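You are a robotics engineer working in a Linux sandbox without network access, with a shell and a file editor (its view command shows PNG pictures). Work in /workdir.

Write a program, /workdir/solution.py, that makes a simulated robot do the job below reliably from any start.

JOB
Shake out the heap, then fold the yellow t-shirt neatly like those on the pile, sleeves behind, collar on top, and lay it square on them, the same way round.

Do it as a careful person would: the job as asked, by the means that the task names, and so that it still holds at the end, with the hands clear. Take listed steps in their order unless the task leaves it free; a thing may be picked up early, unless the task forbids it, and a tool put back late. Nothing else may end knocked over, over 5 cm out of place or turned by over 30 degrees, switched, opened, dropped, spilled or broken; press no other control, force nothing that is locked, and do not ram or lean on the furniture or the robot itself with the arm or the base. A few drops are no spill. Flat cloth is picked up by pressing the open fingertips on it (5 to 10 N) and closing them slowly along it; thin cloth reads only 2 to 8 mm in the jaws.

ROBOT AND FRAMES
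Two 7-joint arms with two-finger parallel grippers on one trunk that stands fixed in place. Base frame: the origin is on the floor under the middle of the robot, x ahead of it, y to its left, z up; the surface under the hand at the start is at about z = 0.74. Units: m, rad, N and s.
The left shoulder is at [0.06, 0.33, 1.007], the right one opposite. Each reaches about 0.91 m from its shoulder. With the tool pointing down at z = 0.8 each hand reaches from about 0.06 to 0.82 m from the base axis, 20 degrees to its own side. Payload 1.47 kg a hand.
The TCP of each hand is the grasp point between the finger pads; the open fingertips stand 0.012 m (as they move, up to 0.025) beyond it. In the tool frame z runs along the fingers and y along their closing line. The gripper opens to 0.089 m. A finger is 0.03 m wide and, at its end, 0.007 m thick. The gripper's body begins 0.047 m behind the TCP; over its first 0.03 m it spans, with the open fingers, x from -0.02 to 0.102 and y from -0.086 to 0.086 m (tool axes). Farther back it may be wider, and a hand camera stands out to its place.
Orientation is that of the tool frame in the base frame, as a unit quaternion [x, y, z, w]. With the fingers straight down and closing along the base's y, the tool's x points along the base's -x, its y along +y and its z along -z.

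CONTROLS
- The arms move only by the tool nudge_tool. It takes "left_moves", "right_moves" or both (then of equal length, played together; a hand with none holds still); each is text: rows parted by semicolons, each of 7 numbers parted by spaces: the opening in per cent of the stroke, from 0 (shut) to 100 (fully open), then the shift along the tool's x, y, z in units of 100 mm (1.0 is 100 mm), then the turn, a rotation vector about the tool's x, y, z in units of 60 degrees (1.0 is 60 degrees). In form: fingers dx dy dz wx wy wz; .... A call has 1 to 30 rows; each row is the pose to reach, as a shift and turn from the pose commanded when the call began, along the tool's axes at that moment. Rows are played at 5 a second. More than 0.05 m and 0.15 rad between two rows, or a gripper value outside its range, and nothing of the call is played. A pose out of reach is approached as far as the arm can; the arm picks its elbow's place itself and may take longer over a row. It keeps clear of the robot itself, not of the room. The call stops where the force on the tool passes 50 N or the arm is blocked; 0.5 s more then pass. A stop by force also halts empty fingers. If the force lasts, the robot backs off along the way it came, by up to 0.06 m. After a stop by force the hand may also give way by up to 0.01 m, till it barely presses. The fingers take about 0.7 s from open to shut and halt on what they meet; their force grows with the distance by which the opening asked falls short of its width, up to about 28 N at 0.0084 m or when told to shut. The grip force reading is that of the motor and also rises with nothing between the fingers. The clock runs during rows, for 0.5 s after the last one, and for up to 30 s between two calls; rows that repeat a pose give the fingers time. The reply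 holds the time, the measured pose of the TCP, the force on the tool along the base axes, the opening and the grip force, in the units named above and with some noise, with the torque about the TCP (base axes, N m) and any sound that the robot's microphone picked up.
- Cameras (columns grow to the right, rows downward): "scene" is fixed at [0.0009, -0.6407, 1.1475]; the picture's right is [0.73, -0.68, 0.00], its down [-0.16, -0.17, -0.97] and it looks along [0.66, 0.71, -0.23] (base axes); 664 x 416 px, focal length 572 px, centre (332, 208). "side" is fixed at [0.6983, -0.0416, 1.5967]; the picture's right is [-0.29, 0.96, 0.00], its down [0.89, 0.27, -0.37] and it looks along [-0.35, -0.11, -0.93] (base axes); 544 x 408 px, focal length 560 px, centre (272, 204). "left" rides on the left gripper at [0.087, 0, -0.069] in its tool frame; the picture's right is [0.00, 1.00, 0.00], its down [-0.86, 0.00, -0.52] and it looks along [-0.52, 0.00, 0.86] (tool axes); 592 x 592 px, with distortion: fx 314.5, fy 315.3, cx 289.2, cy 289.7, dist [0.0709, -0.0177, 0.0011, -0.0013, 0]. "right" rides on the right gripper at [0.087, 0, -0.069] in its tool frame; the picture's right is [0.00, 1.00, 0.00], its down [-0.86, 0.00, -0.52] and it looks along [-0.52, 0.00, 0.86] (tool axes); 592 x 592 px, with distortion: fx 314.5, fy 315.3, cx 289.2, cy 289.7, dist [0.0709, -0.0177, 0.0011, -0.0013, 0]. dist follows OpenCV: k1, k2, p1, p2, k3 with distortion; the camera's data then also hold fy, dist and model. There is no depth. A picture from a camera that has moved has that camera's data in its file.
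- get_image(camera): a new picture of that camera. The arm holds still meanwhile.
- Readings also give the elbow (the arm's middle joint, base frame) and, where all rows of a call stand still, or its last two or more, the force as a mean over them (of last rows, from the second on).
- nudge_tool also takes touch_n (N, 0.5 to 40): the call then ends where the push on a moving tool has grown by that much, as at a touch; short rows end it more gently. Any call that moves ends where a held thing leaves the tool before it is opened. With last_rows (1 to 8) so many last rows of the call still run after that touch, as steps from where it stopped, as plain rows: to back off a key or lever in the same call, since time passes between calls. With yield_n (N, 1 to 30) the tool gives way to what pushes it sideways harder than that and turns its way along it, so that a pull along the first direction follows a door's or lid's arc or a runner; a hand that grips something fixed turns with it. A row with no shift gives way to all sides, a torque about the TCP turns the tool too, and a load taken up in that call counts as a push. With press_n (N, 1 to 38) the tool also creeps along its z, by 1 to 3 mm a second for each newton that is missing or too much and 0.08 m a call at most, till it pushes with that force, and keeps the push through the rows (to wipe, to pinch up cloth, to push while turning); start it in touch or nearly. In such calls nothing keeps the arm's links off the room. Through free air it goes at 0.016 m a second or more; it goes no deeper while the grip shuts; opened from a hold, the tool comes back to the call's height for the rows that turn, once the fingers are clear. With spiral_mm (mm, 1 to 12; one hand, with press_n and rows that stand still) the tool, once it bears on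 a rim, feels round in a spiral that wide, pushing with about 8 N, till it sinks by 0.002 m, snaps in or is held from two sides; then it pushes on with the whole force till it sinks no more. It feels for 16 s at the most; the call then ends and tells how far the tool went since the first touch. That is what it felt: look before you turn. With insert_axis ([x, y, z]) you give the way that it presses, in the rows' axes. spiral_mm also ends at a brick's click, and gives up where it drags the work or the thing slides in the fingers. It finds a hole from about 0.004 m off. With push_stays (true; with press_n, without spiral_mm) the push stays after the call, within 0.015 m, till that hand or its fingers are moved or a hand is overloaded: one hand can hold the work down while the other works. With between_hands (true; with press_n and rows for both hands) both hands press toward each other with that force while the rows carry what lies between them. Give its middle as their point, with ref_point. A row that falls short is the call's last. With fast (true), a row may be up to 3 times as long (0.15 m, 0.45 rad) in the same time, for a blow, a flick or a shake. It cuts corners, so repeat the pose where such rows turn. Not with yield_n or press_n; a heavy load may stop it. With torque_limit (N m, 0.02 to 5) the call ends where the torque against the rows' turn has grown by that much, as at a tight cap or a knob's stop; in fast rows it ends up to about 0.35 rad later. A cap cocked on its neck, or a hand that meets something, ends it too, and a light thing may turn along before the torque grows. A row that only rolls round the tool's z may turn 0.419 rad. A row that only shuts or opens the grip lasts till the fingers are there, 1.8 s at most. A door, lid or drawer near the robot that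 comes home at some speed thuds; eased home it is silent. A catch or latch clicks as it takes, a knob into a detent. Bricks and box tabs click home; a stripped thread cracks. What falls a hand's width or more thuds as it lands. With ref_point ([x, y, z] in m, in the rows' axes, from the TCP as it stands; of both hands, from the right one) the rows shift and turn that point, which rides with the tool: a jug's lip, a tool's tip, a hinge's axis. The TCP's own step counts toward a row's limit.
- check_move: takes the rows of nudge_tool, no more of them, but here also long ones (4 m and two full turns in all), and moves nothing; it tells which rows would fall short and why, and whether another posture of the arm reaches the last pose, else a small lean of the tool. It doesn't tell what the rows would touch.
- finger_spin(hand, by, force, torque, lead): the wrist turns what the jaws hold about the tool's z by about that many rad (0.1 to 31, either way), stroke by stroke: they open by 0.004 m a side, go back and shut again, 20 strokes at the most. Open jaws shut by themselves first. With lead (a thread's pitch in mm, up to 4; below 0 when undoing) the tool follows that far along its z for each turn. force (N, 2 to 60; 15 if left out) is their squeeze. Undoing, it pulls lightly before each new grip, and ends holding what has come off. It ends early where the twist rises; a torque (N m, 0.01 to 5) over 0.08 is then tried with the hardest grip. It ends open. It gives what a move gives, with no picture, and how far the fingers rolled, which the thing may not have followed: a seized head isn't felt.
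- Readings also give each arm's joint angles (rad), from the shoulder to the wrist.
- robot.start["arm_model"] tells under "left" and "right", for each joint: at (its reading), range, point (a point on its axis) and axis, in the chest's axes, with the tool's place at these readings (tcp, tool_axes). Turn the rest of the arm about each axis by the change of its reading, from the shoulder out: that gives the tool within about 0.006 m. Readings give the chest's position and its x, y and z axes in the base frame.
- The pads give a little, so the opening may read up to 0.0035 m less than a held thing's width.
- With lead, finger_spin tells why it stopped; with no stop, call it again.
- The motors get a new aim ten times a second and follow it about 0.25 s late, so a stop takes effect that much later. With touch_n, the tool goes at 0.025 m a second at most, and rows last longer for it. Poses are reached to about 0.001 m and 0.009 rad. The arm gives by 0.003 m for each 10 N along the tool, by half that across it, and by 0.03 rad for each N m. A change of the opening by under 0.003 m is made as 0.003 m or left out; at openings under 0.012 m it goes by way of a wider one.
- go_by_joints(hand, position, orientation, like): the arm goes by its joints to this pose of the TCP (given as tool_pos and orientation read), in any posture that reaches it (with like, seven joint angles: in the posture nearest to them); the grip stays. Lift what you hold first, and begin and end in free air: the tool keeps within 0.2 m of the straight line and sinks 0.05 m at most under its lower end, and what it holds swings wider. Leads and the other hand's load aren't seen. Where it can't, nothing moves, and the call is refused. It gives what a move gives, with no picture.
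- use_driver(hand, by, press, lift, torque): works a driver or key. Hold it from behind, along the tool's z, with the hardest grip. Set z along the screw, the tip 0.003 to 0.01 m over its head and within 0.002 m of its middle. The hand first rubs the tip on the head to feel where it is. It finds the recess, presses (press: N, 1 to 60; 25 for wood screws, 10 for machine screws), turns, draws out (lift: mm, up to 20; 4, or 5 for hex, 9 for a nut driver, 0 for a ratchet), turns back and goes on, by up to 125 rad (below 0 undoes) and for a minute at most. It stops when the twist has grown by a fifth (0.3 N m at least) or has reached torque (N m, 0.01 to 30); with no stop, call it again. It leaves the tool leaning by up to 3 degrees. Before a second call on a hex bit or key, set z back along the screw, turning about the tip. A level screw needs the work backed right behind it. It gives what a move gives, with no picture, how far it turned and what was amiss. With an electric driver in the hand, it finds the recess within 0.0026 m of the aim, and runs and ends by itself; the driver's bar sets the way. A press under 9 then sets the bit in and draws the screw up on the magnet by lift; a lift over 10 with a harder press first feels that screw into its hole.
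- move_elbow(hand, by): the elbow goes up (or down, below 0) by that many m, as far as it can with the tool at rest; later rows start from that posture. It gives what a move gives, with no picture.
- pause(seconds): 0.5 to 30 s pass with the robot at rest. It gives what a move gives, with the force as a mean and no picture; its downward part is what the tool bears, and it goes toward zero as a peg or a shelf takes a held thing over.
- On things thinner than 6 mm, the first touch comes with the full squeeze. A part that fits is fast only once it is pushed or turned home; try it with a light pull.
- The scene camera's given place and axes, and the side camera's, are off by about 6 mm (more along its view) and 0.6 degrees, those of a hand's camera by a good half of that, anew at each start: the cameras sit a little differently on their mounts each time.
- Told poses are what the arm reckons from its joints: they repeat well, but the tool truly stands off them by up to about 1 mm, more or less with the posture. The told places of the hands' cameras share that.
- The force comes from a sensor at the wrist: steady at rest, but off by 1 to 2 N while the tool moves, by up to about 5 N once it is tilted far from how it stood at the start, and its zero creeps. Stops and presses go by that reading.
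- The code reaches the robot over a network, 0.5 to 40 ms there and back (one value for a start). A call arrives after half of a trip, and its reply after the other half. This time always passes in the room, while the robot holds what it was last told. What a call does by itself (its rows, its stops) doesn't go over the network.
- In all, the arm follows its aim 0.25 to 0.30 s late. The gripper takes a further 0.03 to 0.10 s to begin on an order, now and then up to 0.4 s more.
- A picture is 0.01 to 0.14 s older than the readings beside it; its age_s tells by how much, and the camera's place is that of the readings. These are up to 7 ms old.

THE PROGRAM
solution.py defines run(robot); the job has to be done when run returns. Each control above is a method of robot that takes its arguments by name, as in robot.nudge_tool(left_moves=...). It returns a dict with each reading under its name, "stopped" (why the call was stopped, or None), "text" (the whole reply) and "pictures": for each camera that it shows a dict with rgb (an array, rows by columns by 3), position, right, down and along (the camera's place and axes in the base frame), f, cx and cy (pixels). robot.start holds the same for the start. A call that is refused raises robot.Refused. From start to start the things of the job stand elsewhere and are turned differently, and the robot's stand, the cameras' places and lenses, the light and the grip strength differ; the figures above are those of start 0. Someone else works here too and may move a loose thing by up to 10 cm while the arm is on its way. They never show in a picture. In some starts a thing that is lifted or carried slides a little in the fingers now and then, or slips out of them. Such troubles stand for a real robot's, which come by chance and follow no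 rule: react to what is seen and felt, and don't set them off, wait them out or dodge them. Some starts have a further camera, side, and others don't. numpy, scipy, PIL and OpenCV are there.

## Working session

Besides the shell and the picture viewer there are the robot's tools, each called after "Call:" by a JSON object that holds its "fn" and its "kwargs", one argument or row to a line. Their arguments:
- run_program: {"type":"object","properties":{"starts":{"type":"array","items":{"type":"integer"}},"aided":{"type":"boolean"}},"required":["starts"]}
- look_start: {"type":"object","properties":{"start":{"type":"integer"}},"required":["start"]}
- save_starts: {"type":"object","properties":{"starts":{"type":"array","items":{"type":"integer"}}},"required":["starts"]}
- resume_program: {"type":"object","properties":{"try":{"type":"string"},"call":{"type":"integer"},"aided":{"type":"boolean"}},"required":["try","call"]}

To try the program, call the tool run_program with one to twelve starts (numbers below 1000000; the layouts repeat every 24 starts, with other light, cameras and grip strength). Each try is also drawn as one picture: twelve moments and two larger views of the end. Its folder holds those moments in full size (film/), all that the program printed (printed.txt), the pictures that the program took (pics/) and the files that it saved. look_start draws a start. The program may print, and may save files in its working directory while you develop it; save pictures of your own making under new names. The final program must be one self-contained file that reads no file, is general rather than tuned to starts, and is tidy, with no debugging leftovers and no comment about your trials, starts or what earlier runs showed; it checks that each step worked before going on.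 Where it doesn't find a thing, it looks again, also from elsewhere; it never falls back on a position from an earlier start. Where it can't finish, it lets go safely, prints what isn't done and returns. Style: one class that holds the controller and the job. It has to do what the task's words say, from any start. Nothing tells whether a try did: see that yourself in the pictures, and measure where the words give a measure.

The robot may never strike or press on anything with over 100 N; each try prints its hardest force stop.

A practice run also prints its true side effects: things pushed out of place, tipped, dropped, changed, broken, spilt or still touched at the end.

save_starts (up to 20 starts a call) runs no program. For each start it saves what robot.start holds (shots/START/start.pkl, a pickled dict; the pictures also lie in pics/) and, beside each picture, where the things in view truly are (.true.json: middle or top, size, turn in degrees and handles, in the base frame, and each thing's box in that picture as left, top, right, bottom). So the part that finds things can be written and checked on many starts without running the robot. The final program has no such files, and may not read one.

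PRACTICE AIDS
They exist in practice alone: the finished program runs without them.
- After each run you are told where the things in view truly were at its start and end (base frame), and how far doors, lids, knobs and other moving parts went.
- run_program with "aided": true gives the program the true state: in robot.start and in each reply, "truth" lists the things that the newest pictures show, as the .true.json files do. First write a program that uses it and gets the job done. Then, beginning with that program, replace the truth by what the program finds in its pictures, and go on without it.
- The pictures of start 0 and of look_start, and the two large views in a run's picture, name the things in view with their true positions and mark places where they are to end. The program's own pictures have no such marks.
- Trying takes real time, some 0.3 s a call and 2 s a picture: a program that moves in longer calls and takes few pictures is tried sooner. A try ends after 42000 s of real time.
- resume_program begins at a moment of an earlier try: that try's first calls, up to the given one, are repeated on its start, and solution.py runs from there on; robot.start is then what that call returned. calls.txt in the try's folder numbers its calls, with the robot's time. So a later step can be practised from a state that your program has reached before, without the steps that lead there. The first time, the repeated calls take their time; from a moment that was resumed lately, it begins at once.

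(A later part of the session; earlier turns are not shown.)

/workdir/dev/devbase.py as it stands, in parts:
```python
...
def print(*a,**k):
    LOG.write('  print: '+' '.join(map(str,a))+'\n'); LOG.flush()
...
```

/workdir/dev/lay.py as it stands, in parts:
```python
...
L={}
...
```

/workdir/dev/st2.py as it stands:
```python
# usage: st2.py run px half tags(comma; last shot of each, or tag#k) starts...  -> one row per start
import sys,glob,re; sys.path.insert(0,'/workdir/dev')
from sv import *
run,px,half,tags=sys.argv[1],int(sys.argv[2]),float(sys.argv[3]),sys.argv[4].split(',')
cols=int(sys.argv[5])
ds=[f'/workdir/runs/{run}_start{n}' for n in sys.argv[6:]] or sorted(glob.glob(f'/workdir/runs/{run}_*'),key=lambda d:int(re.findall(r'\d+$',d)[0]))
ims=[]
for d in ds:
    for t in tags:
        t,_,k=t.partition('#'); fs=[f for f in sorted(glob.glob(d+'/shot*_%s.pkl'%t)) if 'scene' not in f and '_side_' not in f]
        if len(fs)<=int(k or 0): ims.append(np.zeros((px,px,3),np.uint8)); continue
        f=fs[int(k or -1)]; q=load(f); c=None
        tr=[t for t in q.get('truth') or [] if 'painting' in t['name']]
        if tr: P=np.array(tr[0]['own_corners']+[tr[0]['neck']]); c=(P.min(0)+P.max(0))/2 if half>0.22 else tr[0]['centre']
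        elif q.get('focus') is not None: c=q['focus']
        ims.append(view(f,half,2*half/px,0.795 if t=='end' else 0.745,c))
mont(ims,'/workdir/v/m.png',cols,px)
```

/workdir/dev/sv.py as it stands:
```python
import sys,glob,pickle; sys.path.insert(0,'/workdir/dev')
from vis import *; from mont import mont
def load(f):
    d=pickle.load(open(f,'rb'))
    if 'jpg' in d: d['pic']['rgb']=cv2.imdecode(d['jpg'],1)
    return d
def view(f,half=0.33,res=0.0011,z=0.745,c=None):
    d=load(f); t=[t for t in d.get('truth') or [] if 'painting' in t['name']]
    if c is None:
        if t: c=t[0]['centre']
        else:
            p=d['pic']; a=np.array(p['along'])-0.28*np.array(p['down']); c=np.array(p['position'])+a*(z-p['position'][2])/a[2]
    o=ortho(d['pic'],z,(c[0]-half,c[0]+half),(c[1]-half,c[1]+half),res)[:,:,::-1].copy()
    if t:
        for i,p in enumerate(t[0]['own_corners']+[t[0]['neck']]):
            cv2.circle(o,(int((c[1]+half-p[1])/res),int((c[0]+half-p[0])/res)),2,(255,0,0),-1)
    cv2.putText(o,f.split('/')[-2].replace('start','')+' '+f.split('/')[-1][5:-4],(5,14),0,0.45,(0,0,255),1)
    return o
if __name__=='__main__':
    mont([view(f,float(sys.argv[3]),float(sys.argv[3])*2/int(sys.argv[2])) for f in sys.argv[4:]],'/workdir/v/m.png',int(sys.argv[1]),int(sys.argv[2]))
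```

View /workdir/v/a.png

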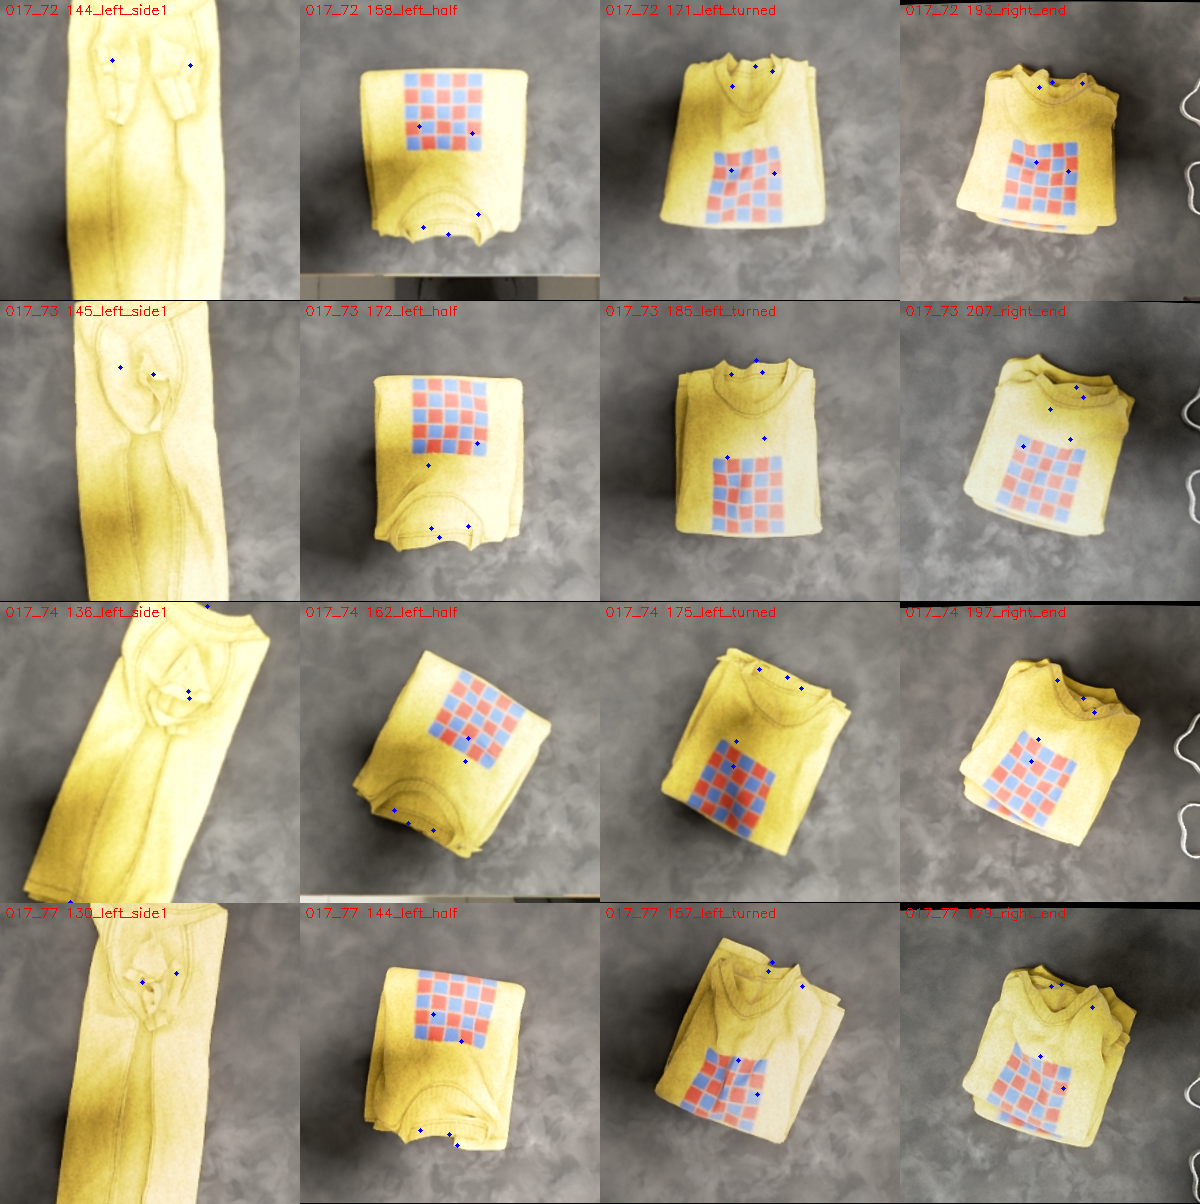

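View /workdir/v/b.png

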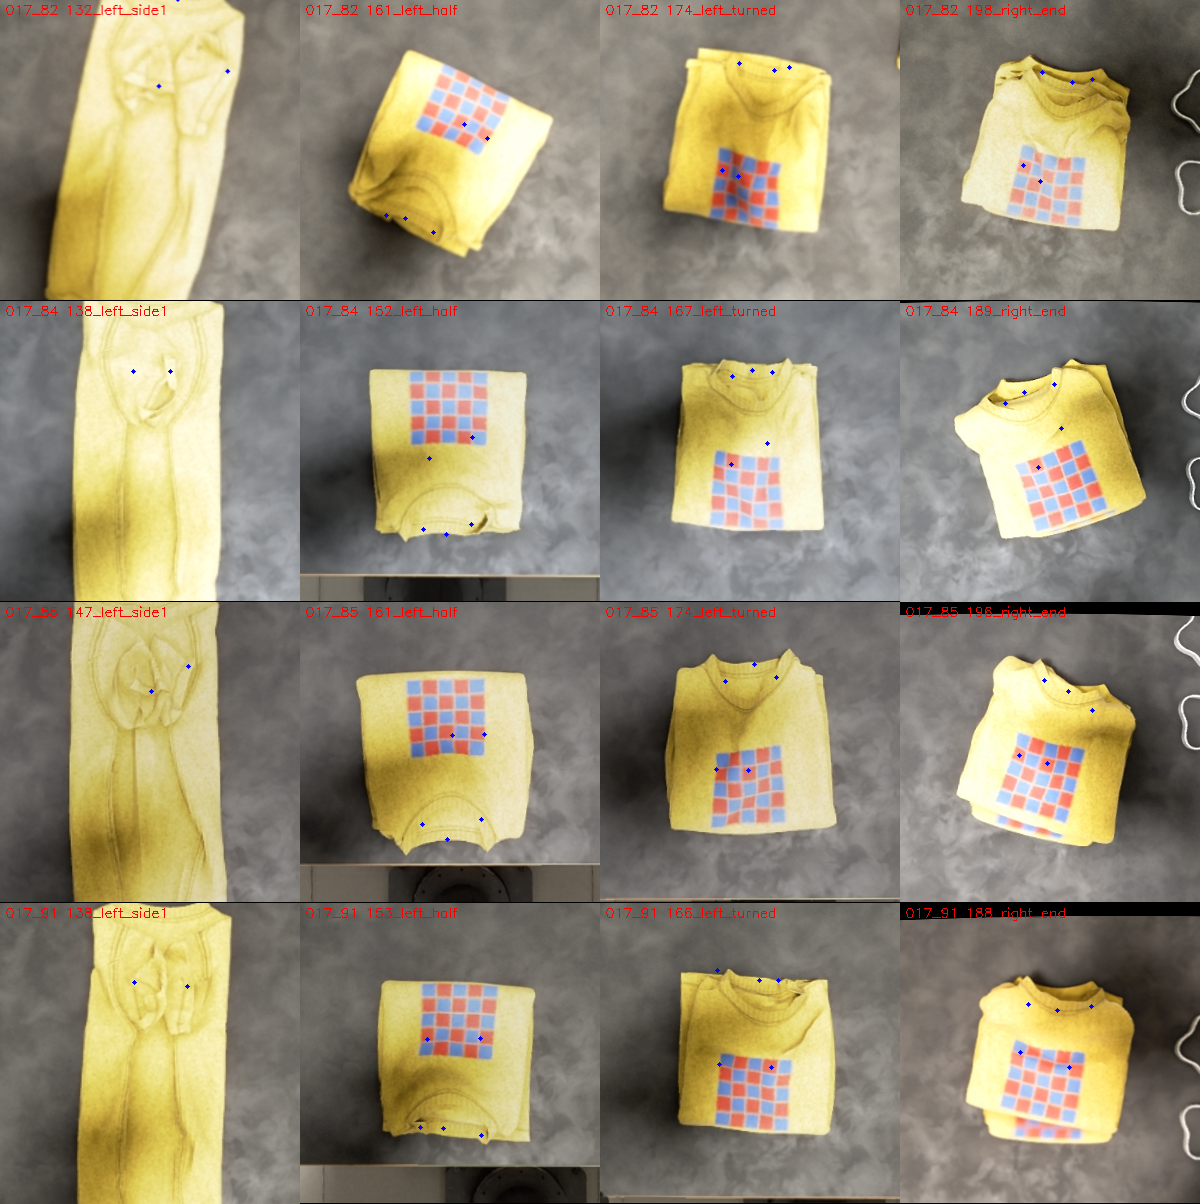

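```bash
cd /workdir/dev; python3 st2.py 017 250 0.3 'heap,lay1#0' 6; cat lay.py | head -30; python3 - <<'E'
from lay import L
import numpy as np
np.set_printoptions(precision=3,suppress=True)
for n,d in L.items(): print(n,{k:(np.round(v,3).tolist() if isinstance(v,(list,np.ndarray,float)) else '') for k,v in d.items()})
E
```

```text
import json,glob,pickle,numpy as np
L={}
for n in range(24):
    th={}
    for f in sorted(glob.glob(f'/workdir/shots/{n}/pics/*.true.json')):
        for t in json.load(open(f))['things']: th[(t['name'],tuple(t['centre']))]=t
    st=pickle.load(open(f'/workdir/shots/{n}/start.pkl','rb'))
    T=list(th.values())
    p=sorted([t for t in T if 'folded' in t['name']],key=lambda t:-t['centre'][2]); h=[t for t in T if 'painting' in t['name']]
    L[n]=dict(pile=p,heap=h,key=st['left_tool_pos'],other=[t for t in T if 'shirt' not in t['name']])
if __name__=='__main__':
    for n,d in L.items():
        p=d['pile'][0]; h=d['heap'][0]; c=np.array(p['centre'][:2]); a=np.radians(p['yaw']+90); u=np.array([np.cos(a),np.sin(a)])
        far=c+u*0.115; near=c-u*0.115; v=np.array([-u[1],u[0]])
        print(n,'pile',p['centre'][:2],round(p['yaw']+90),'heap',h['centre'][:2],'Rfar %.2f Rnear %.2f | Lfar %.2f Lnear %.2f'%(np.linalg.norm(far-[0.06,-0.33]),np.linalg.norm(near-[0.06,-0.33]),np.linalg.norm(far+v*0.08-[0.06,0.33]),np.linalg.norm(near+v*0.08-[0.06,0.33])),d['key'])Traceback (most recent call last):
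  File "<stdin>", line 4, in <module>
    return _wrapfunc(a, 'round', decimals=decimals, out=out)
    return _wrapit(obj, method, *args, **kwds)
    result = getattr(arr, method)(*args, **kwds)
TypeError: unsupported operand type(s) for *: 'dict' and 'float'
```

```bash
cd /workdir/dev; python3 lay.py | cut -c1-130; python3 -c "
from lay import L
print(L[0]['pile'][0]); print(L[0]['heap'][0])"; grep -h "print: 0\.[0-9]* " ../runs/017_*/log.txt | cut -c1-330
```

```text
0 pile [0.646, -0.321] -9 heap [0.581, -0.052] Rfar 0.70 Rnear 0.47 | Lfar 0.92 Lnear 0.74 [0.3832, 0.0826, 1.0666]
1 pile [0.613, -0.133] -17 heap [0.463, 0.067] Rfar 0.68 Rnear 0.50 | Lfar 0.80 Lnear 0.58 [0.4379, 0.3295, 1.0164]
2 pile [0.654, 0.011] -24 heap [0.519, 0.293] Rfar 0.76 Rnear 0.62 | Lfar 0.79 Lnear 0.56 [0.4155, 0.4876, 1.0185]
3 pile [0.655, -0.157] -3 heap [0.518, 0.137] Rfar 0.73 Rnear 0.51 | Lfar 0.82 Lnear 0.63 [0.3674, 0.2824, 1.0992]
4 pile [0.505, -0.189] 1 heap [0.56, 0.101] Rfar 0.58 Rnear 0.36 | Lfar 0.71 Lnear 0.55 [0.4444, 0.2339, 1.0374]
5 pile [0.713, -0.182] -17 heap [0.483, 0.07] Rfar 0.77 Rnear 0.57 | Lfar 0.92 Lnear 0.69 [0.3868, 0.2535, 1.0582]
6 pile [0.713, -0.176] -2 heap [0.581, 0.128] Rfar 0.78 Rnear 0.56 | Lfar 0.88 Lnear 0.69 [0.38, 0.2641, 1.0958]
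7 pile [0.655, -0.275] -2 heap [0.461, -0.027] Rfar 0.71 Rnear 0.48 | Lfar 0.89 Lnear 0.71 [0.3684, 0.1323, 1.1017]
8 pile [0.538, 0.064] 21 heap [0.565, 0.36] Rfar 0.73 Rnear 0.51 | Lfar 0.58 Lnear 0.41 [0.4396, 0.4669, 1.0177]
9 pile [0.559, -0.308] 15 heap [0.579, -0.049] Rfar 0.61 Rnear 0.39 | Lfar 0.79 Lnear 0.70 [0.3748, 0.1136, 1.0854]
10 pile [0.602, 0.001] -10 heap [0.463, 0.297] Rfar 0.73 Rnear 0.55 | Lfar 0.72 Lnear 0.50 [0.4188, 0.4854, 1.0467]
11 pile [0.59, -0.236] 17 heap [0.529, -0.003] Rfar 0.65 Rnear 0.42 | Lfar 0.77 Lnear 0.66 [0.439, 0.147, 1.0521]
12 pile [0.642, -0.446] 17 heap [0.63, -0.202] Rfar 0.70 Rnear 0.50 | Lfar 0.94 Lnear 0.86 [0.4617, 0.0353, 0.9824]
13 pile [0.592, -0.341] -15 heap [0.56, -0.118] Rfar 0.64 Rnear 0.42 | Lfar 0.91 Lnear 0.72 [0.3806, 0.0924, 1.0923]
{'name': 'folded yellow t-shirt', 'centre': [0.646, -0.321, 0.771], 'size': [0.189, 0.229, 0.021], 'yaw': -99.0, 'tilt': 0, 'foot_top_z': [0.761, 0.782], 'box': [7, 244, 177, 408]}
{'name': 'yellow painting t-shirt', 'centre': [0.581, -0.052, 0.772], 'corners': [[0.492, 0.009, 0.742], [0.633, -0.163, 0.743], [0.671, -0.121, 0.743], [0.556, 0.073, 0.749]], 'top_z': 0.851, 'own_corners': [[0.66, -0.063, 0.741], [0.587, -0.057, 0.741], [0.551, 0.054, 0.741], [0.621, -0.138, 0.741]], 'lies_open': 0.21, 'neck': [0.503, -0.015, 0.745], 'box': [202, 285, 370, 408]}
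  print: 0.26 0.33999999999999997 namespace(centre=array([ 0.64013856, -0.3083097 ]), up=array([ 0.99044331, -0.13792045]), width=np.float64(0.18), length=np.float64(0.21509999999999999), mark=array([ 0.58610988, -0.30078614])) namespace(origin=array([0.33, 0.07]), up=array([ 1.00000000e+00, -1.11022302e-16]))
  print: 0.20600000000000002 0.54 namespace(centre=array([ 0.61618203, -0.13147872]), up=array([ 0.95981607, -0.28062984]), width=np.float64(0.17200000000000001), length=np.float64(0.21910000000000002), mark=array([ 0.5599848 , -0.11504784])) namespace(origin=array([0.316, 0.25 ]), up=array([ 1.00000000e+00, -1.11022302e-16]))
  print: 0.214 0.674 namespace(centre=array([0.64905229, 0.01385211]), up=array([ 0.91615732, -0.40081886]), width=np.float64(0.17800000000000002), length=np.float64(0.2141), mark=array([0.59770167, 0.03631801])) namespace(origin=array([0.324, 0.464]), up=array([ 0.92106099, -0.38941834]))
  print: 0.258 0.532 namespace(centre=array([ 0.65452152, -0.16074834]), up=array([ 0.99776513, -0.06681868]), width=np.float64(0.17800000000000002), length=np.float64(0.2187), mark=array([ 0.59690058, -0.15688956])) namespace(origin=array([0.328, 0.222]), up=array([ 1.00000000e+00, -1.11022302e-16]))
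  print: 0.2 0.494 namespace(centre=array([ 0.70739006, -0.17554912]), up=array([ 0.95715984, -0.28956007]), width=np.float64(0.17400000000000002), length=np.float64(0.2151), mark=array([ 0.65326267, -0.1591745 ])) namespace(origin=array([0.31 , 0.224]), up=array([ 0.98006658, -0.19866933]))
  print: 0.25 0.738 namespace(centre=array([0.53878556, 0.07304453]), up=array([0.93632954, 0.35112248]), width=np.float64(0.1784), length=np.float64(0.2142), mark=array([0.47989044, 0.05095893])) namespace(origin=array([0.34 , 0.548]), up=array([ 0.93937271, -0.34289781]))
  print: 0.21000000000000002 0.6859999999999999 namespace(centre=array([0.60268752, 0.00652074]), up=array([ 0.98588175, -0.16744305]), width=np.float64(0.17800000000000002), length=np.float64(0.218), mark=array([0.54747814, 0.01589755])) namespace(origin=array([0.32 , 0.456]), up=array([ 0.98006658, -0.19866933]))
  print: 0.26 0.23600000000000002 namespace(centre=array([ 0.6381741 , -0.43957502]), up=array([0.95524107, 0.29582851]), width=np.float64(0.1784), length=np.float64(0.2151), mark=array([ 0.58319998, -0.45659995])) namespace(origin=array([ 0.33 , -0.044]), up=array([ 1.00000000e+00, -1.11022302e-16]))
  print: 0.31 0.338 namespace(centre=array([ 0.59157197, -0.3341369 ]), up=array([ 0.96842393, -0.24930921]), width=np.float64(0.184), length=np.float64(0.2191), mark=array([ 0.5368076 , -0.32003847])) namespace(origin=array([0.36 , 0.038]), up=array([ 1.00000000e+00, -1.11022302e-16]))
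  print: 0.26 0.544 namespace(centre=array([ 0.76038209, -0.1614554 ]), up=array([0.88463908, 0.46627641]), width=np.float64(0.185), length=np.float64(0.221), mark=array([ 0.71039999, -0.18780002])) namespace(origin=array([0.33 , 0.194]), up=array([ 1.00000000e+00, -1.11022302e-16]))
  print: 0.308 0.46799999999999997 namespace(centre=array([ 0.73196169, -0.1920869 ]), up=array([ 0.99836779, -0.05711176]), width=np.float64(0.1782), length=np.float64(0.2161), mark=array([ 0.67799991, -0.18900001])) namespace(origin=array([0.358, 0.188]), up=array([ 1.00000000e+00, -1.11022302e-16]))
  print: 0.198 0.43400000000000005 namespace(centre=array([ 0.54073655, -0.25340131]), up=array([ 0.82395346, -0.56665748]), width=np.float64(0.1782), length=np.float64(0.21710000000000002), mark=array([ 0.49249408, -0.22022352])) namespace(origin=array([0.308, 0.094]), up=array([ 1.00000000e+00, -1.11022302e-16]))Traceback (most recent call last):
  File "/workdir/dev/lay.py", line 13, in <module>
    p=d['pile'][0]; h=d['heap'][0]; c=np.array(p['centre'][:2]); a=np.radians(p['yaw']+90); u=np.array([np.cos(a),np.sin(a)])
      ~~~~~~~~~^^^
IndexError: list index out of range
```

View /workdir/v/m.png

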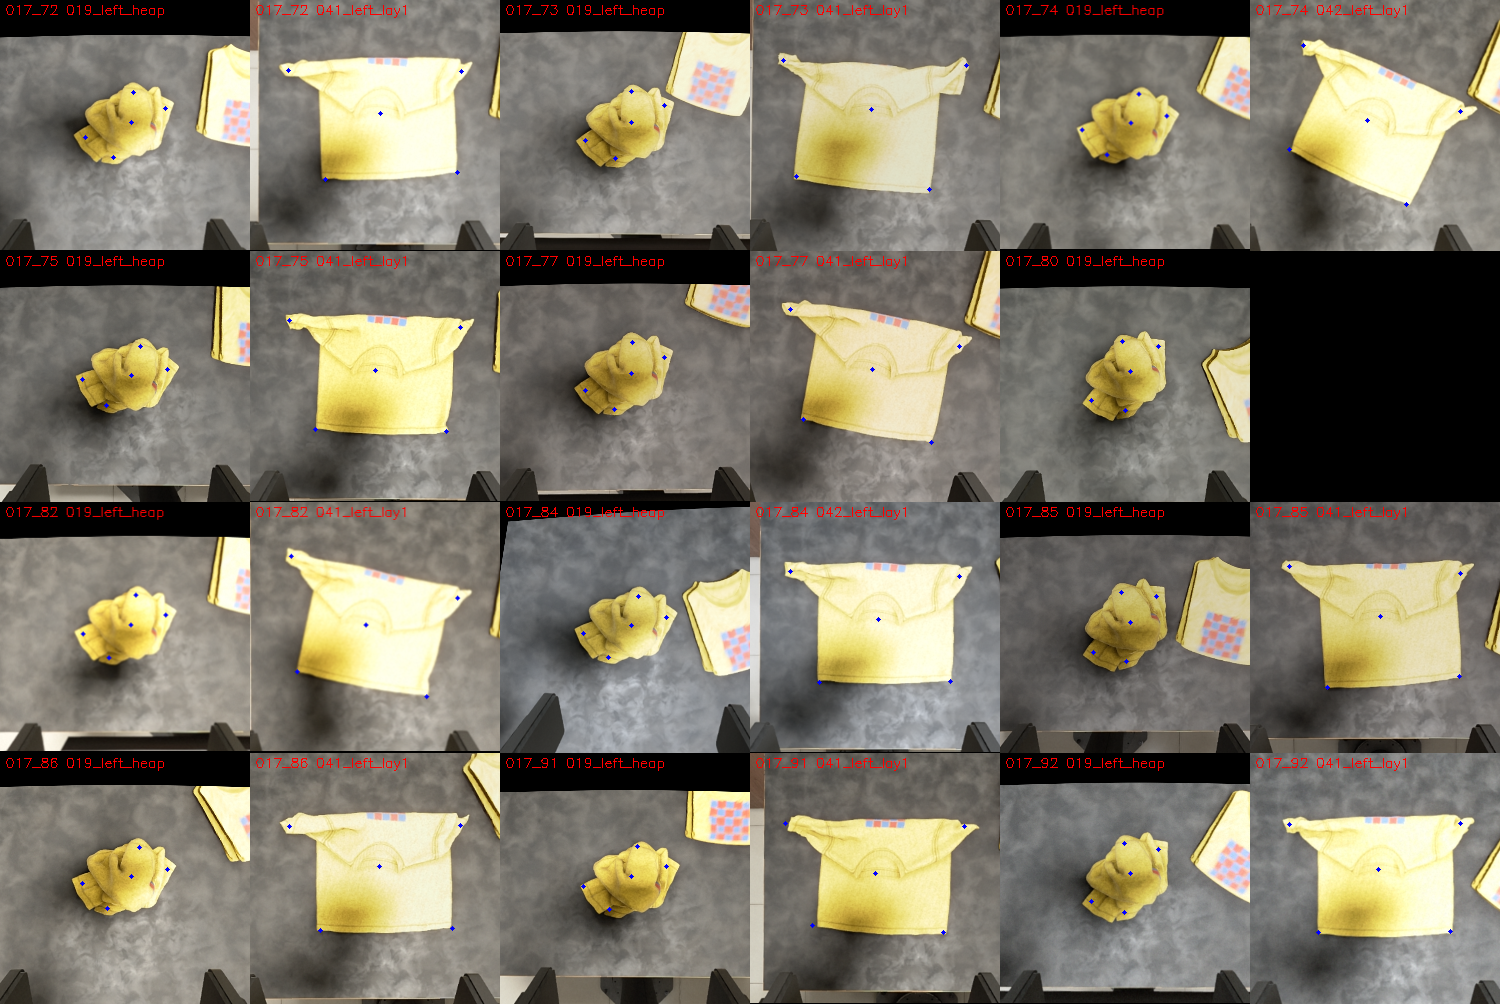

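```bash
cd /workdir/runs; grep -h "  pic " 017_start73/log.txt | cut -c1-190; grep -h "end$" 017_*/log.txt; grep -h "pic left half\|pic left side1" 017_*/log.txt | sed 's/\[[^]]*\] \[[^]]*\] \([0-9.]* [0-9.]*\) .*/ \1/' | cut -c1-80
```

```text
[4 9.1|17]   pic left over [0.542 0.062 0.741 0.469 0.063 0.741 0.426 0.172 0.741 0.508 -0.016 0.741] [0.382 0.100 0.745] 0.21 0.851 [0.370 0.123 0.521 -0.040 0.557 0.004 0.430 0.190]
[5 9.1|18]   pic right over [0.542 0.062 0.741 0.469 0.063 0.741 0.426 0.172 0.741 0.508 -0.016 0.741] [0.382 0.100 0.745] 0.21 0.851 [0.370 0.123 0.521 -0.040 0.557 0.004 0.430 0.190]
[9 17.5|32]   pic right calr [0.542 0.062 0.741 0.469 0.063 0.741 0.426 0.172 0.741 0.508 -0.016 0.741] [0.382 0.100 0.745] 0.21 0.851 [0.370 0.123 0.521 -0.040 0.557 0.004 0.430 0.190]
[12 22.6|41]   pic right calr [0.542 0.062 0.741 0.469 0.063 0.741 0.426 0.172 0.741 0.508 -0.016 0.741] [0.382 0.100 0.745] 0.21 0.851 [0.370 0.123 0.521 -0.040 0.557 0.004 0.430 0.190]
[15 25.8|48]   pic right calr [0.542 0.062 0.741 0.469 0.063 0.741 0.426 0.172 0.741 0.508 -0.016 0.741] [0.382 0.100 0.745] 0.21 0.851 [0.370 0.123 0.521 -0.040 0.557 0.004 0.430 0.190]
[19 31.4|61]   pic left heap [0.542 0.062 0.741 0.469 0.063 0.741 0.426 0.172 0.741 0.508 -0.016 0.741] [0.382 0.100 0.745] 0.21 0.851 [0.370 0.123 0.521 -0.040 0.557 0.004 0.430 0.190]
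[35 68.0|772]   pic left cal [0.352 0.111 0.746 0.383 0.430 0.751 0.660 0.462 0.744 0.648 0.023 0.755] [0.544 0.251 0.746] 0.68 0.779 [0.352 0.111 0.665 0.023 0.681 0.469 0.383 0.430]
[38 73.2|782]   pic left cal [0.352 0.111 0.746 0.383 0.430 0.751 0.660 0.462 0.744 0.648 0.023 0.755] [0.544 0.251 0.746] 0.68 0.779 [0.352 0.111 0.665 0.023 0.681 0.469 0.383 0.430]
[41 76.6|788]   pic left lay1 [0.352 0.111 0.746 0.383 0.430 0.751 0.660 0.462 0.744 0.648 0.023 0.755] [0.544 0.251 0.746] 0.68 0.779 [0.352 0.111 0.665 0.023 0.681 0.469 0.383 0.430]
[58 112.4|1189]   pic left lay2 [0.327 0.085 0.748 0.325 0.407 0.742 0.640 0.413 0.741 0.648 0.084 0.741] [0.749 0.250 0.742] 0.94 0.774 [0.325 0.407 0.327 0.085 0.696 0.066 0.696 0.428]
[61 114.9|1194]   pic left lay2 [0.327 0.085 0.748 0.325 0.407 0.742 0.640 0.413 0.741 0.648 0.084 0.741] [0.749 0.250 0.742] 0.94 0.774 [0.325 0.407 0.327 0.085 0.696 0.066 0.696 0.428]
[78 149.5|1627]   pic left lay3 [0.332 0.085 0.742 0.319 0.402 0.742 0.634 0.425 0.741 0.661 0.096 0.741] [0.746 0.267 0.742] 0.95 0.764 [0.319 0.402 0.332 0.085 0.701 0.082 0.687 0.449]
[81 152.9|1634]   pic left lay3 [0.332 0.085 0.742 0.319 0.402 0.742 0.634 0.425 0.741 0.661 0.096 0.741] [0.746 0.267 0.742] 0.95 0.764 [0.319 0.402 0.332 0.085 0.701 0.082 0.687 0.449]
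[95 182.5|1879]   pic left lay4 [0.337 0.085 0.742 0.319 0.403 0.742 0.646 0.461 0.749 0.673 0.061 0.741] [0.745 0.272 0.742] 0.96 0.773 [0.319 0.403 0.337 0.085 0.690 0.070 0.679 0.460]
[98 185.0|1885]   pic left lay4 [0.337 0.085 0.742 0.319 0.403 0.742 0.646 0.461 0.749 0.673 0.061 0.741] [0.745 0.272 0.742] 0.96 0.773 [0.319 0.403 0.337 0.085 0.690 0.070 0.679 0.460]
[109 201.2|2037]   pic left hem-1 [0.327 0.222 0.754 0.319 0.403 0.742 0.646 0.461 0.749 0.634 0.069 0.742] [0.741 0.269 0.742] 0.84 0.773 [0.319 0.403 0.330 0.166 0.755 0.214 0.679 0.460]
[112 203.8|2045]   pic left hem-1 [0.327 0.222 0.754 0.319 0.403 0.742 0.646 0.461 0.749 0.634 0.069 0.742] [0.741 0.269 0.742] 0.84 0.773 [0.319 0.403 0.330 0.166 0.755 0.214 0.679 0.460]
[123 220.9|2212]   pic left hem1 [0.327 0.220 0.754 0.320 0.281 0.766 0.616 0.440 0.748 0.634 0.069 0.742] [0.740 0.269 0.742] 0.72 0.774 [0.325 0.173 0.613 0.054 0.754 0.325 0.317 0.335]
[134 240.1|2440]   pic left side-1 [0.330 0.228 0.752 0.320 0.281 0.766 0.616 0.440 0.748 0.651 0.304 0.759] [0.744 0.278 0.742] 0.59 0.774 [0.317 0.335 0.329 0.163 0.743 0.198 0.658 0.440]
[145 258.7|2660]   pic left side1 [0.330 0.228 0.753 0.326 0.265 0.761 0.643 0.261 0.769 0.652 0.302 0.753] [0.744 0.278 0.742] 0.5 0.779 [0.318 0.327 0.329 0.163 0.744 0.198 0.735 0.357]
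[157 275.4|2843]   pic left moved [0.333 0.237 0.751 0.330 0.275 0.761 0.634 0.219 0.770 0.646 0.283 0.754] [0.737 0.254 0.742] 0.49 0.778 [0.323 0.338 0.332 0.173 0.731 0.174 0.732 0.335]
[172 304.0|3286]   pic left half [0.311 0.239 0.749 0.309 0.286 0.757 0.416 0.228 0.749 0.388 0.290 0.756] [0.298 0.276 0.750] 0.26 0.778 [0.305 0.350 0.308 0.176 0.494 0.173 0.495 0.353]
[185 326.3|3648]   pic left turned [0.545 0.271 0.749 0.547 0.232 0.754 0.440 0.277 0.749 0.464 0.230 0.752] [0.562 0.240 0.759] 0.25 0.777 [0.365 0.336 0.361 0.158 0.554 0.170 0.547 0.333]
[189 332.8|3659]   pic right pile [0.545 0.271 0.749 0.547 0.232 0.754 0.440 0.277 0.749 0.464 0.230 0.752] [0.562 0.240 0.759] 0.25 0.777 [0.365 0.336 0.361 0.158 0.554 0.170 0.547 0.333] [
[200 355.3|4194]   pic scene hang [0.544 -0.092 0.930 0.556 -0.139 0.926 0.528 -0.075 0.904 0.511 -0.121 0.939] [0.559 -0.130 0.945] 0.1 0.98 [0.446 -0.169 0.523 -0.187 0.569 -0.043 0.495 -0
[202 358.6|4299]   pic scene hang [0.659 -0.130 0.783 0.674 -0.174 0.784 0.613 -0.099 0.790 0.622 -0.155 0.796] [0.675 -0.167 0.800] 0.19 0.834 [0.505 -0.198 0.648 -0.218 0.672 -0.057 0.562 
[207 368.7|4354]   pic right end [0.659 -0.131 0.783 0.675 -0.174 0.783 0.613 -0.098 0.790 0.622 -0.157 0.798] [0.687 -0.165 0.783] 0.21 0.832 [0.503 -0.198 0.690 -0.217 0.704 -0.092 0.560 -
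[208 368.7|4355]   pic scene end [0.659 -0.131 0.783 0.675 -0.174 0.783 0.613 -0.098 0.790 0.622 -0.157 0.798] [0.687 -0.165 0.783] 0.21 0.832 [0.503 -0.198 0.690 -0.217 0.704 -0.092 0.560 -
[194 348.5|3993] end
[208 368.7|4355] end
[198 359.1|4402] end
[176 321.4|3550] end
[180 313.5|4028] end
[27 55.4|596] end
[199 358.6|4397] end
[190 360.6|4361] end
[197 353.0|4169] end
[192 352.5|4361] end
[189 338.0|4304] end
[192 345.9|4085] end
[144 254.8|2498]   pic left side1  0.54 0.771
[158 286.1|2886]   pic left half  0.28 0.776
[145 258.7|2660]   pic left side1  0.5 0.779
[172 304.0|3286]   pic left half  0.26 0.778
[136 255.3|2877]   pic left side1  0.51 0.781
[162 298.1|3419]   pic left half  0.26 0.781
[134 242.4|2674]   pic left side1  0.51 0.783
[148 267.2|2987]   pic left side1  0.5 0.779
[162 293.3|3294]   pic left side1  0.49 0.781
[176 321.4|3550]   pic left side1  0.49 0.782
[130 226.4|2463]   pic left side1  0.48 0.789
[144 253.3|2831]   pic left half  0.25 0.786
[132 242.3|2607]   pic left side1  0.54 0.777
[161 292.2|3238]   pic left half  0.28 0.784
[138 263.1|2875]   pic left side1  0.52 0.775
[152 293.3|3286]   pic left half  0.27 0.78
[147 260.8|2638]   pic left side1  0.53 0.776
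[161 288.5|3025]   pic left half  0.29 0.779
[142 259.8|2918]   pic left side1  0.52 0.789
[156 288.9|3281]   pic left half  0.28 0.801
[138 242.5|2670]   pic left side1  0.52 0.777
[153 272.9|3132]   pic left half  0.27 0.782
[140 253.2|2624]   pic left side1  0.51 0.771
[154 280.0|3000]   pic left half  0.27 0.779
```

```bash
cd /workdir; sed -n '/def pinch/,/def carry/p' dev/job_flip.py; sed -n '/def stack/,$p' dev/job_flip.py; cat dev/e9.py | head -14; tail -32 runs/017_start73/log.txt | cut -c1-260
```

```text
    def pinch(self, grips, thickness=0.0):
        """Press the open fingertips on the cloth and close them slowly along it; False, with open jaws, at a miss."""
        def raised(height):
            return {hand: grip.pose + np.r_[UP * height, 0, 0, 0, 0] for hand, grip in grips.items()}
        idle = {hand: self.parked(hand) for hand in HANDS if hand not in grips}
        if not (self.travel({**idle, **raised(HOVER - TABLE)}) and self.move(raised(0.01 + thickness))):
            return False
        self.press(list(grips), 7)
        count = int(max(grip.pose[6] for grip in grips.values()) / 5)
        rows = {hand: [self.shifted(hand, np.r_[-grip.anchor * (grip.pose[6] - max(opening, 6)) * STROKE / 2 * grip.line, 0.0], opening)
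                       for opening in [*np.linspace(grip.pose[6], 14, count)[1:], 0.0]] for hand, grip in grips.items()}
        if self.play(rows, press_n=7) and all(self.holds(hand) for hand in grips):
            return True
        self.let_go(list(grips))
        return False

    def carry(self, ways, speed=0.22, dwell=0):
    def stack(self, packet):
        """Take the packet by its open end with both hands and lay it on the pile, turning it over."""
        pile, top = self.pile, self.pile_top
        half, catch = 0.064, self.P['catch']
        middle = self.in_frame(packet, packet.length / 2)
        ends = [packet.length / 2 + self.extent(self.mask, middle, packet.up, side * np.linspace(half - 0.012, half + 0.008, 7))
                for side in (-1, 1)]
        left, right = (self.in_frame(packet, end - catch, side * half) for end, side in zip(ends, (-1, 1)))
        end = SimpleNamespace(origin=(left + right) / 2, up=-self.across(self.unit(left - right)))
        goal = SimpleNamespace(origin=pile.centre - packet.length / 2 * pile.up, up=pile.up)
        print('ends', ends, packet.length)
        if not self.pinch(self.grips_side_by_side(end, half, goal, 22 + catch / STROKE, self.P['tilt']), 0.008):
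            return False
        drop = np.mean(ends) - catch
        self.carry(self.pair(end, half, [(0.015, 0.79), (0.06, 0.89), (0.11, top + drop + 0.05)]), 0.18)
        self.carry(self.pair(goal, half, [(-0.004, top + drop + 0.04)]), 0.2, 4)
        self.hook()
        way = [(-0.02, 0.95), (0.25, 0.85), (0.55, 0.66), (0.82, 0.4), (1.0, self.P['low'])]
        self.carry(self.pair(goal, half, [(along * drop, top + height * drop) for along, height in way]), 0.12)
        self.hook()
        self.let_go(HANDS, 0.02 * pile.up, 36.0)
        return True

    def slide(self, start, end, turn, force):
        """Shift and turn the packet on the pile under the right hand's open fingertips."""
        yaw = self.bearing(self.pile.up)
        self.travel({'left': self.parked('left'), 'right': self.pose('right', start, HOVER + 0.02, yaw, opening=100.0)})
        self.move({'right': self.pose('right', start, self.pile_top + 0.022)}, 0.12)
        self.press(['right'], force)
        self.move({'right': self.pose('right', end, self.aim['right'][2], yaw + turn)}, 0.03, press_n=force)
        self.move({'right': self.shifted('right', UP * 0.06)}, 0.12)
KEYS=@KEYS@
ORDER=[0,1,2,3,5,8,10,12,13,14,19,20]
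class Dev(ShirtFolder):
    def hook(s):
        s.robot.tag='hang'; s.robot.get_image(camera='scene')
    def work(s):
        k=s.robot.start['left_tool_pos']; n=min(KEYS,key=lambda n:np.linalg.norm(np.array(KEYS[n])-k)); i=ORDER.index(n) if n in ORDER else n%12
        s.P=dict(splay=0.1,fling=0.45,sleeve=0.72,swing=[1.0,0.8][i%2],short=0.012,press=[7.5,9][i//2%2],phase=[0,np.pi/2][i//6],catch=[0.025,0.032][i//3%2],tilt=[0.2,0.2,0.08][i%3],low=[0.14,0.2][i%2],slide=[4,6,8][i%3])
        print('layout',n,s.P)
        s.robot.tag='over'; heap=s.survey(); print(s.near_edge,s.left_edge,s.pile,s.area)
        s.robot.tag='calr'; s.calibrate('right',s.pile.centre,1.2,s.pile_top); s.look_at_pile(); print(s.camera_error,s.pile)
        for attempt in range(3):
            s.robot.tag='heap'; m=s.look(heap-[0.02,0],1.2,0.3)
            if s.shake_by_corners(m): break
[181 321.5|3640]   >> stopped in row 3 (left hand): the held thing left the tool; the commanded pose is now the measured one
[182 322.3|3642]   . nudge 1 {'fast': True} L[0.454 0.250 0.895] F[-0.5, -0.1, -0.4] g0.0884/0 q(2.0 0.4 -1.9 2.4 0.5 1.0 0.6)
[183 325.2|3646]   . go_by 1 {'hand': 'left', 'like': '[0.278 0.300 0.000 1.800 0.000 1.100 0.278]'} L[0.414 0.250 1.129] F[-0.5, 0.1, 0.0] g0.0884/0 q(0.3 -0.6 -0.0 2.2 -0.1 1.2 0.3)
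[184 326.3|3647]   . nudge 3 {'fast': True} L[0.413 0.251 1.127] F[-0.4, -0.1, -0.1] g0.0884/0 q(0.3 -0.6 -0.0 2.2 -0.1 1.2 0.3) R[0.359 -0.360 1.105] F[-0.1, 0.6, -0.2] g0.0884/0 q(-0.1 -0.6 -0.0 2.2 -0.0 1.6 0.3)
[185 326.3|3648]   pic left turned [0.545 0.271 0.749 0.547 0.232 0.754 0.440 0.277 0.749 0.464 0.230 0.752] [0.562 0.240 0.759] 0.25 0.777 [0.365 0.336 0.361 0.158 0.554 0.170 0.547 0.333]
  print: namespace(origin=array([0.34482603, 0.24776861]), up=array([0.99963598, 0.02697994]), half=np.float64(0.0905), length=np.float64(0.223))
[186 329.5|3653]   . go_by 1 {'hand': 'left', 'like': '[-1.003 0.300 0.000 1.800 0.000 1.100 -0.603]'} L[0.361 0.799 1.105] F[-0.5, -0.1, -0.2] g0.0884/0 q(-1.0 0.3 0.0 1.2 -0.0 1.6 -0.6)
[187 330.9|3655]   . go_by 1 {'hand': 'right', 'like': '[0.439 0.300 0.000 1.800 0.000 1.100 0.439]'} R[0.546 -0.130 1.112] F[0.4, 0.8, -0.3] g0.0884/0 q(0.4 -0.0 0.0 1.7 -0.1 1.2 0.5)
[188 332.8|3658]   . nudge 3 {'fast': True} L[0.359 0.801 1.105] F[-0.6, -0.3, -0.3] g0.0884/0 q(-1.0 0.3 0.0 1.2 -0.0 1.6 -0.6) R[0.545 -0.131 1.111] F[0.5, 0.7, -0.5] g0.0884/0 q(0.4 -0.0 0.0 1.7 -0.1 1.2 0.5)
[189 332.8|3659]   pic right pile [0.545 0.271 0.749 0.547 0.232 0.754 0.440 0.277 0.749 0.464 0.230 0.752] [0.562 0.240 0.759] 0.25 0.777 [0.365 0.336 0.361 0.158 0.554 0.170 0.547 0.333] [0.613 -0.133 0.771 -107.000] [0.623 -0.132 0.750 -109.000]
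  print: namespace(centre=array([ 0.61339485, -0.12968946]), up=array([ 0.957562  , -0.28822736]), width=np.float64(0.17200000000000001), length=np.float64(0.21910000000000002), mark=array([ 0.5573296 , -0.11281375]))
  print: spots {'left': array([0.1233, 0.068 ]), 'right': array([ 0.1233, -0.068 ])} 0.223
[190 336.0|3664]   . go_by 1 {'hand': 'left', 'like': '[-0.042 0.300 0.000 1.800 0.000 1.100 1.556]'} L[0.499 0.323 0.896] F[-0.3, -0.3, -0.3] g0.0884/0 q(-0.2 -0.0 0.2 2.3 0.1 0.9 1.5)
[191 338.4|3667]   . go_by 1 {'hand': 'right', 'like': '[0.768 0.300 0.000 1.800 0.000 1.100 -0.830]'} R[0.504 0.173 0.898] F[0.0, 0.8, -0.1] g0.0884/0 q(0.6 0.6 0.2 1.5 0.1 0.9 -0.9)
[192 339.8|3669]   . nudge 1 {'fast': True} L[0.499 0.324 0.896] F[-0.4, -0.1, -0.1] g0.0716/0 q(-0.2 -0.0 0.2 2.3 0.1 0.9 1.5) R[0.503 0.173 0.898] F[-0.3, 0.5, 0.0] g0.0716/0 q(0.6 0.6 0.2 1.5 0.1 0.9 -0.9)
[193 341.1|3678]   . nudge 3  L[0.499 0.323 0.787] F[-0.6, -0.4, -0.3] g0.0716/0 q(-0.2 0.2 0.2 2.4 0.1 0.6 1.5) R[0.503 0.173 0.789] F[0.2, 0.3, -0.3] g0.0716/0 q(0.6 0.8 0.2 1.6 0.1 0.6 -0.9)
[194 342.4|3704]   . nudge 4 {'press_n': 7} L[0.499 0.323 0.776] F[-0.1, -0.3, 0.0] g0.0716/0 q(-0.2 0.3 0.2 2.4 0.1 0.5 1.5) R[0.504 0.176 0.778] F[0.1, 0.4, -0.1] g0.0716/0 q(0.6 0.8 0.2 1.5 0.1 0.6 -0.9)
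[195 343.8|3741]   . nudge 4 {'press_n': 7} L[0.500 0.322 0.766] F[-0.7, 0.5, 4.4] g0.0720/1 q(-0.2 0.3 0.2 2.4 0.1 0.5 1.5) R[0.504 0.180 0.767] F[-0.4, -0.7, 2.6] g0.0720/1 q(0.6 0.8 0.2 1.5 0.1 0.6 -0.9)
[196 345.7|3798]   . nudge 4 {'press_n': 7} L[0.500 0.321 0.765] F[0.0, 0.2, 5.8] g0.0720/2 q(-0.2 0.3 0.2 2.4 0.1 0.5 1.5) R[0.505 0.182 0.766] F[-1.0, -1.7, 6.1] g0.0692/2 q(0.6 0.8 0.2 1.5 0.1 0.6 -0.9)
[197 350.0|4007]   . nudge 16 {'press_n': 7} L[0.471 0.321 0.774] F[2.6, -0.1, 8.1] g0.0116/22 q(-0.2 0.2 0.2 2.5 0.1 0.5 1.5) R[0.474 0.181 0.773] F[2.6, 0.0, 7.5] g0.0104/20 q(0.7 0.7 0.2 1.7 0.1 0.5 -0.9)
[198 352.4|4100]   . nudge 9  L[0.393 0.318 0.985] F[-0.3, -0.6, -1.2] g0.0112/22 q(-0.2 -0.5 0.2 2.4 0.2 1.2 1.5) R[0.399 0.174 0.983] F[0.2, 0.4, -0.8] g0.0100/19 q(0.7 0.3 0.3 1.7 0.1 0.9 -0.7)
[199 355.3|4193]   . nudge 12  L[0.547 -0.038 0.971] F[-0.5, -0.3, -0.5] g0.0112/22 q(0.2 0.5 0.5 1.4 -0.2 1.3 2.0) R[0.508 -0.176 0.975] F[0.1, 0.6, -0.6] g0.0100/19 q(0.3 -0.1 -0.0 2.2 0.3 0.9 -1.2)
[200 355.3|4194]   pic scene hang [0.544 -0.092 0.930 0.556 -0.139 0.926 0.528 -0.075 0.904 0.511 -0.121 0.939] [0.559 -0.130 0.945] 0.1 0.98 [0.446 -0.169 0.523 -0.187 0.569 -0.043 0.495 -0.019]
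[201 358.6|4298]   . nudge 13  L[0.662 -0.073 0.821] F[-1.7, -0.2, 2.7] g0.0112/22 q(0.4 1.1 0.4 0.8 -0.3 1.2 1.9) R[0.625 -0.213 0.823] F[-0.1, 0.3, 0.9] g0.0100/19 q(0.2 0.5 -0.1 1.9 0.5 0.7 -1.5)
[202 358.6|4299]   pic scene hang [0.659 -0.130 0.783 0.674 -0.174 0.784 0.613 -0.099 0.790 0.622 -0.155 0.796] [0.675 -0.167 0.800] 0.19 0.834 [0.505 -0.198 0.648 -0.218 0.672 -0.057 0.562 -0.021]
[203 361.1|4343]   . nudge 8  L[0.692 -0.081 0.879] F[-0.5, -0.1, 0.1] g0.0712/0 q(0.4 1.0 0.4 0.8 -0.3 1.1 1.9) R[0.658 -0.221 0.882] F[-0.1, 0.7, -0.1] g0.0708/0 q(0.2 0.5 -0.1 1.7 0.4 0.9 -1.4)
[204 364.7|4348]   . go_by 1 {'hand': 'left', 'like': '[-1.003 0.300 0.000 1.800 0.000 1.100 -0.603]'} L[0.359 0.800 1.105] F[-0.5, -0.2, 0.0] g0.0712/0 q(-1.1 0.3 0.1 1.2 -0.0 1.6 -0.6)
[205 367.5|4352]   . go_by 1 {'hand': 'right', 'like': '[0.440 0.300 0.000 1.800 0.000 1.100 0.440]'} R[0.546 -0.129 1.112] F[0.2, 0.4, -0.2] g0.0708/0 q(0.5 -0.0 -0.0 1.7 -0.1 1.2 0.5)
[206 368.7|4353]   . nudge 3 {'fast': True} L[0.360 0.800 1.104] F[-0.2, -0.3, -0.1] g0.0888/0 q(-1.1 0.3 0.1 1.2 -0.0 1.6 -0.6) R[0.547 -0.130 1.111] F[0.0, 0.6, -0.1] g0.0888/0 q(0.5 -0.0 -0.0 1.7 -0.1 1.2 0.5)
[207 368.7|4354]   pic right end [0.659 -0.131 0.783 0.675 -0.174 0.783 0.613 -0.098 0.790 0.622 -0.157 0.798] [0.687 -0.165 0.783] 0.21 0.832 [0.503 -0.198 0.690 -0.217 0.704 -0.092 0.560 -0.021] [0.613 -0.133 0.771 -107.000] [0.623 -0.132 0.750 -109.000]
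[208 368.7|4355]   pic scene end [0.659 -0.131 0.783 0.675 -0.174 0.783 0.613 -0.098 0.790 0.622 -0.157 0.798] [0.687 -0.165 0.783] 0.21 0.832 [0.503 -0.198 0.690 -0.217 0.704 -0.092 0.560 -0.021] [0.613 -0.133 0.771 -107.000] [0.623 -0.132 0.750 -109.000]
[208 368.7|4355] end
```

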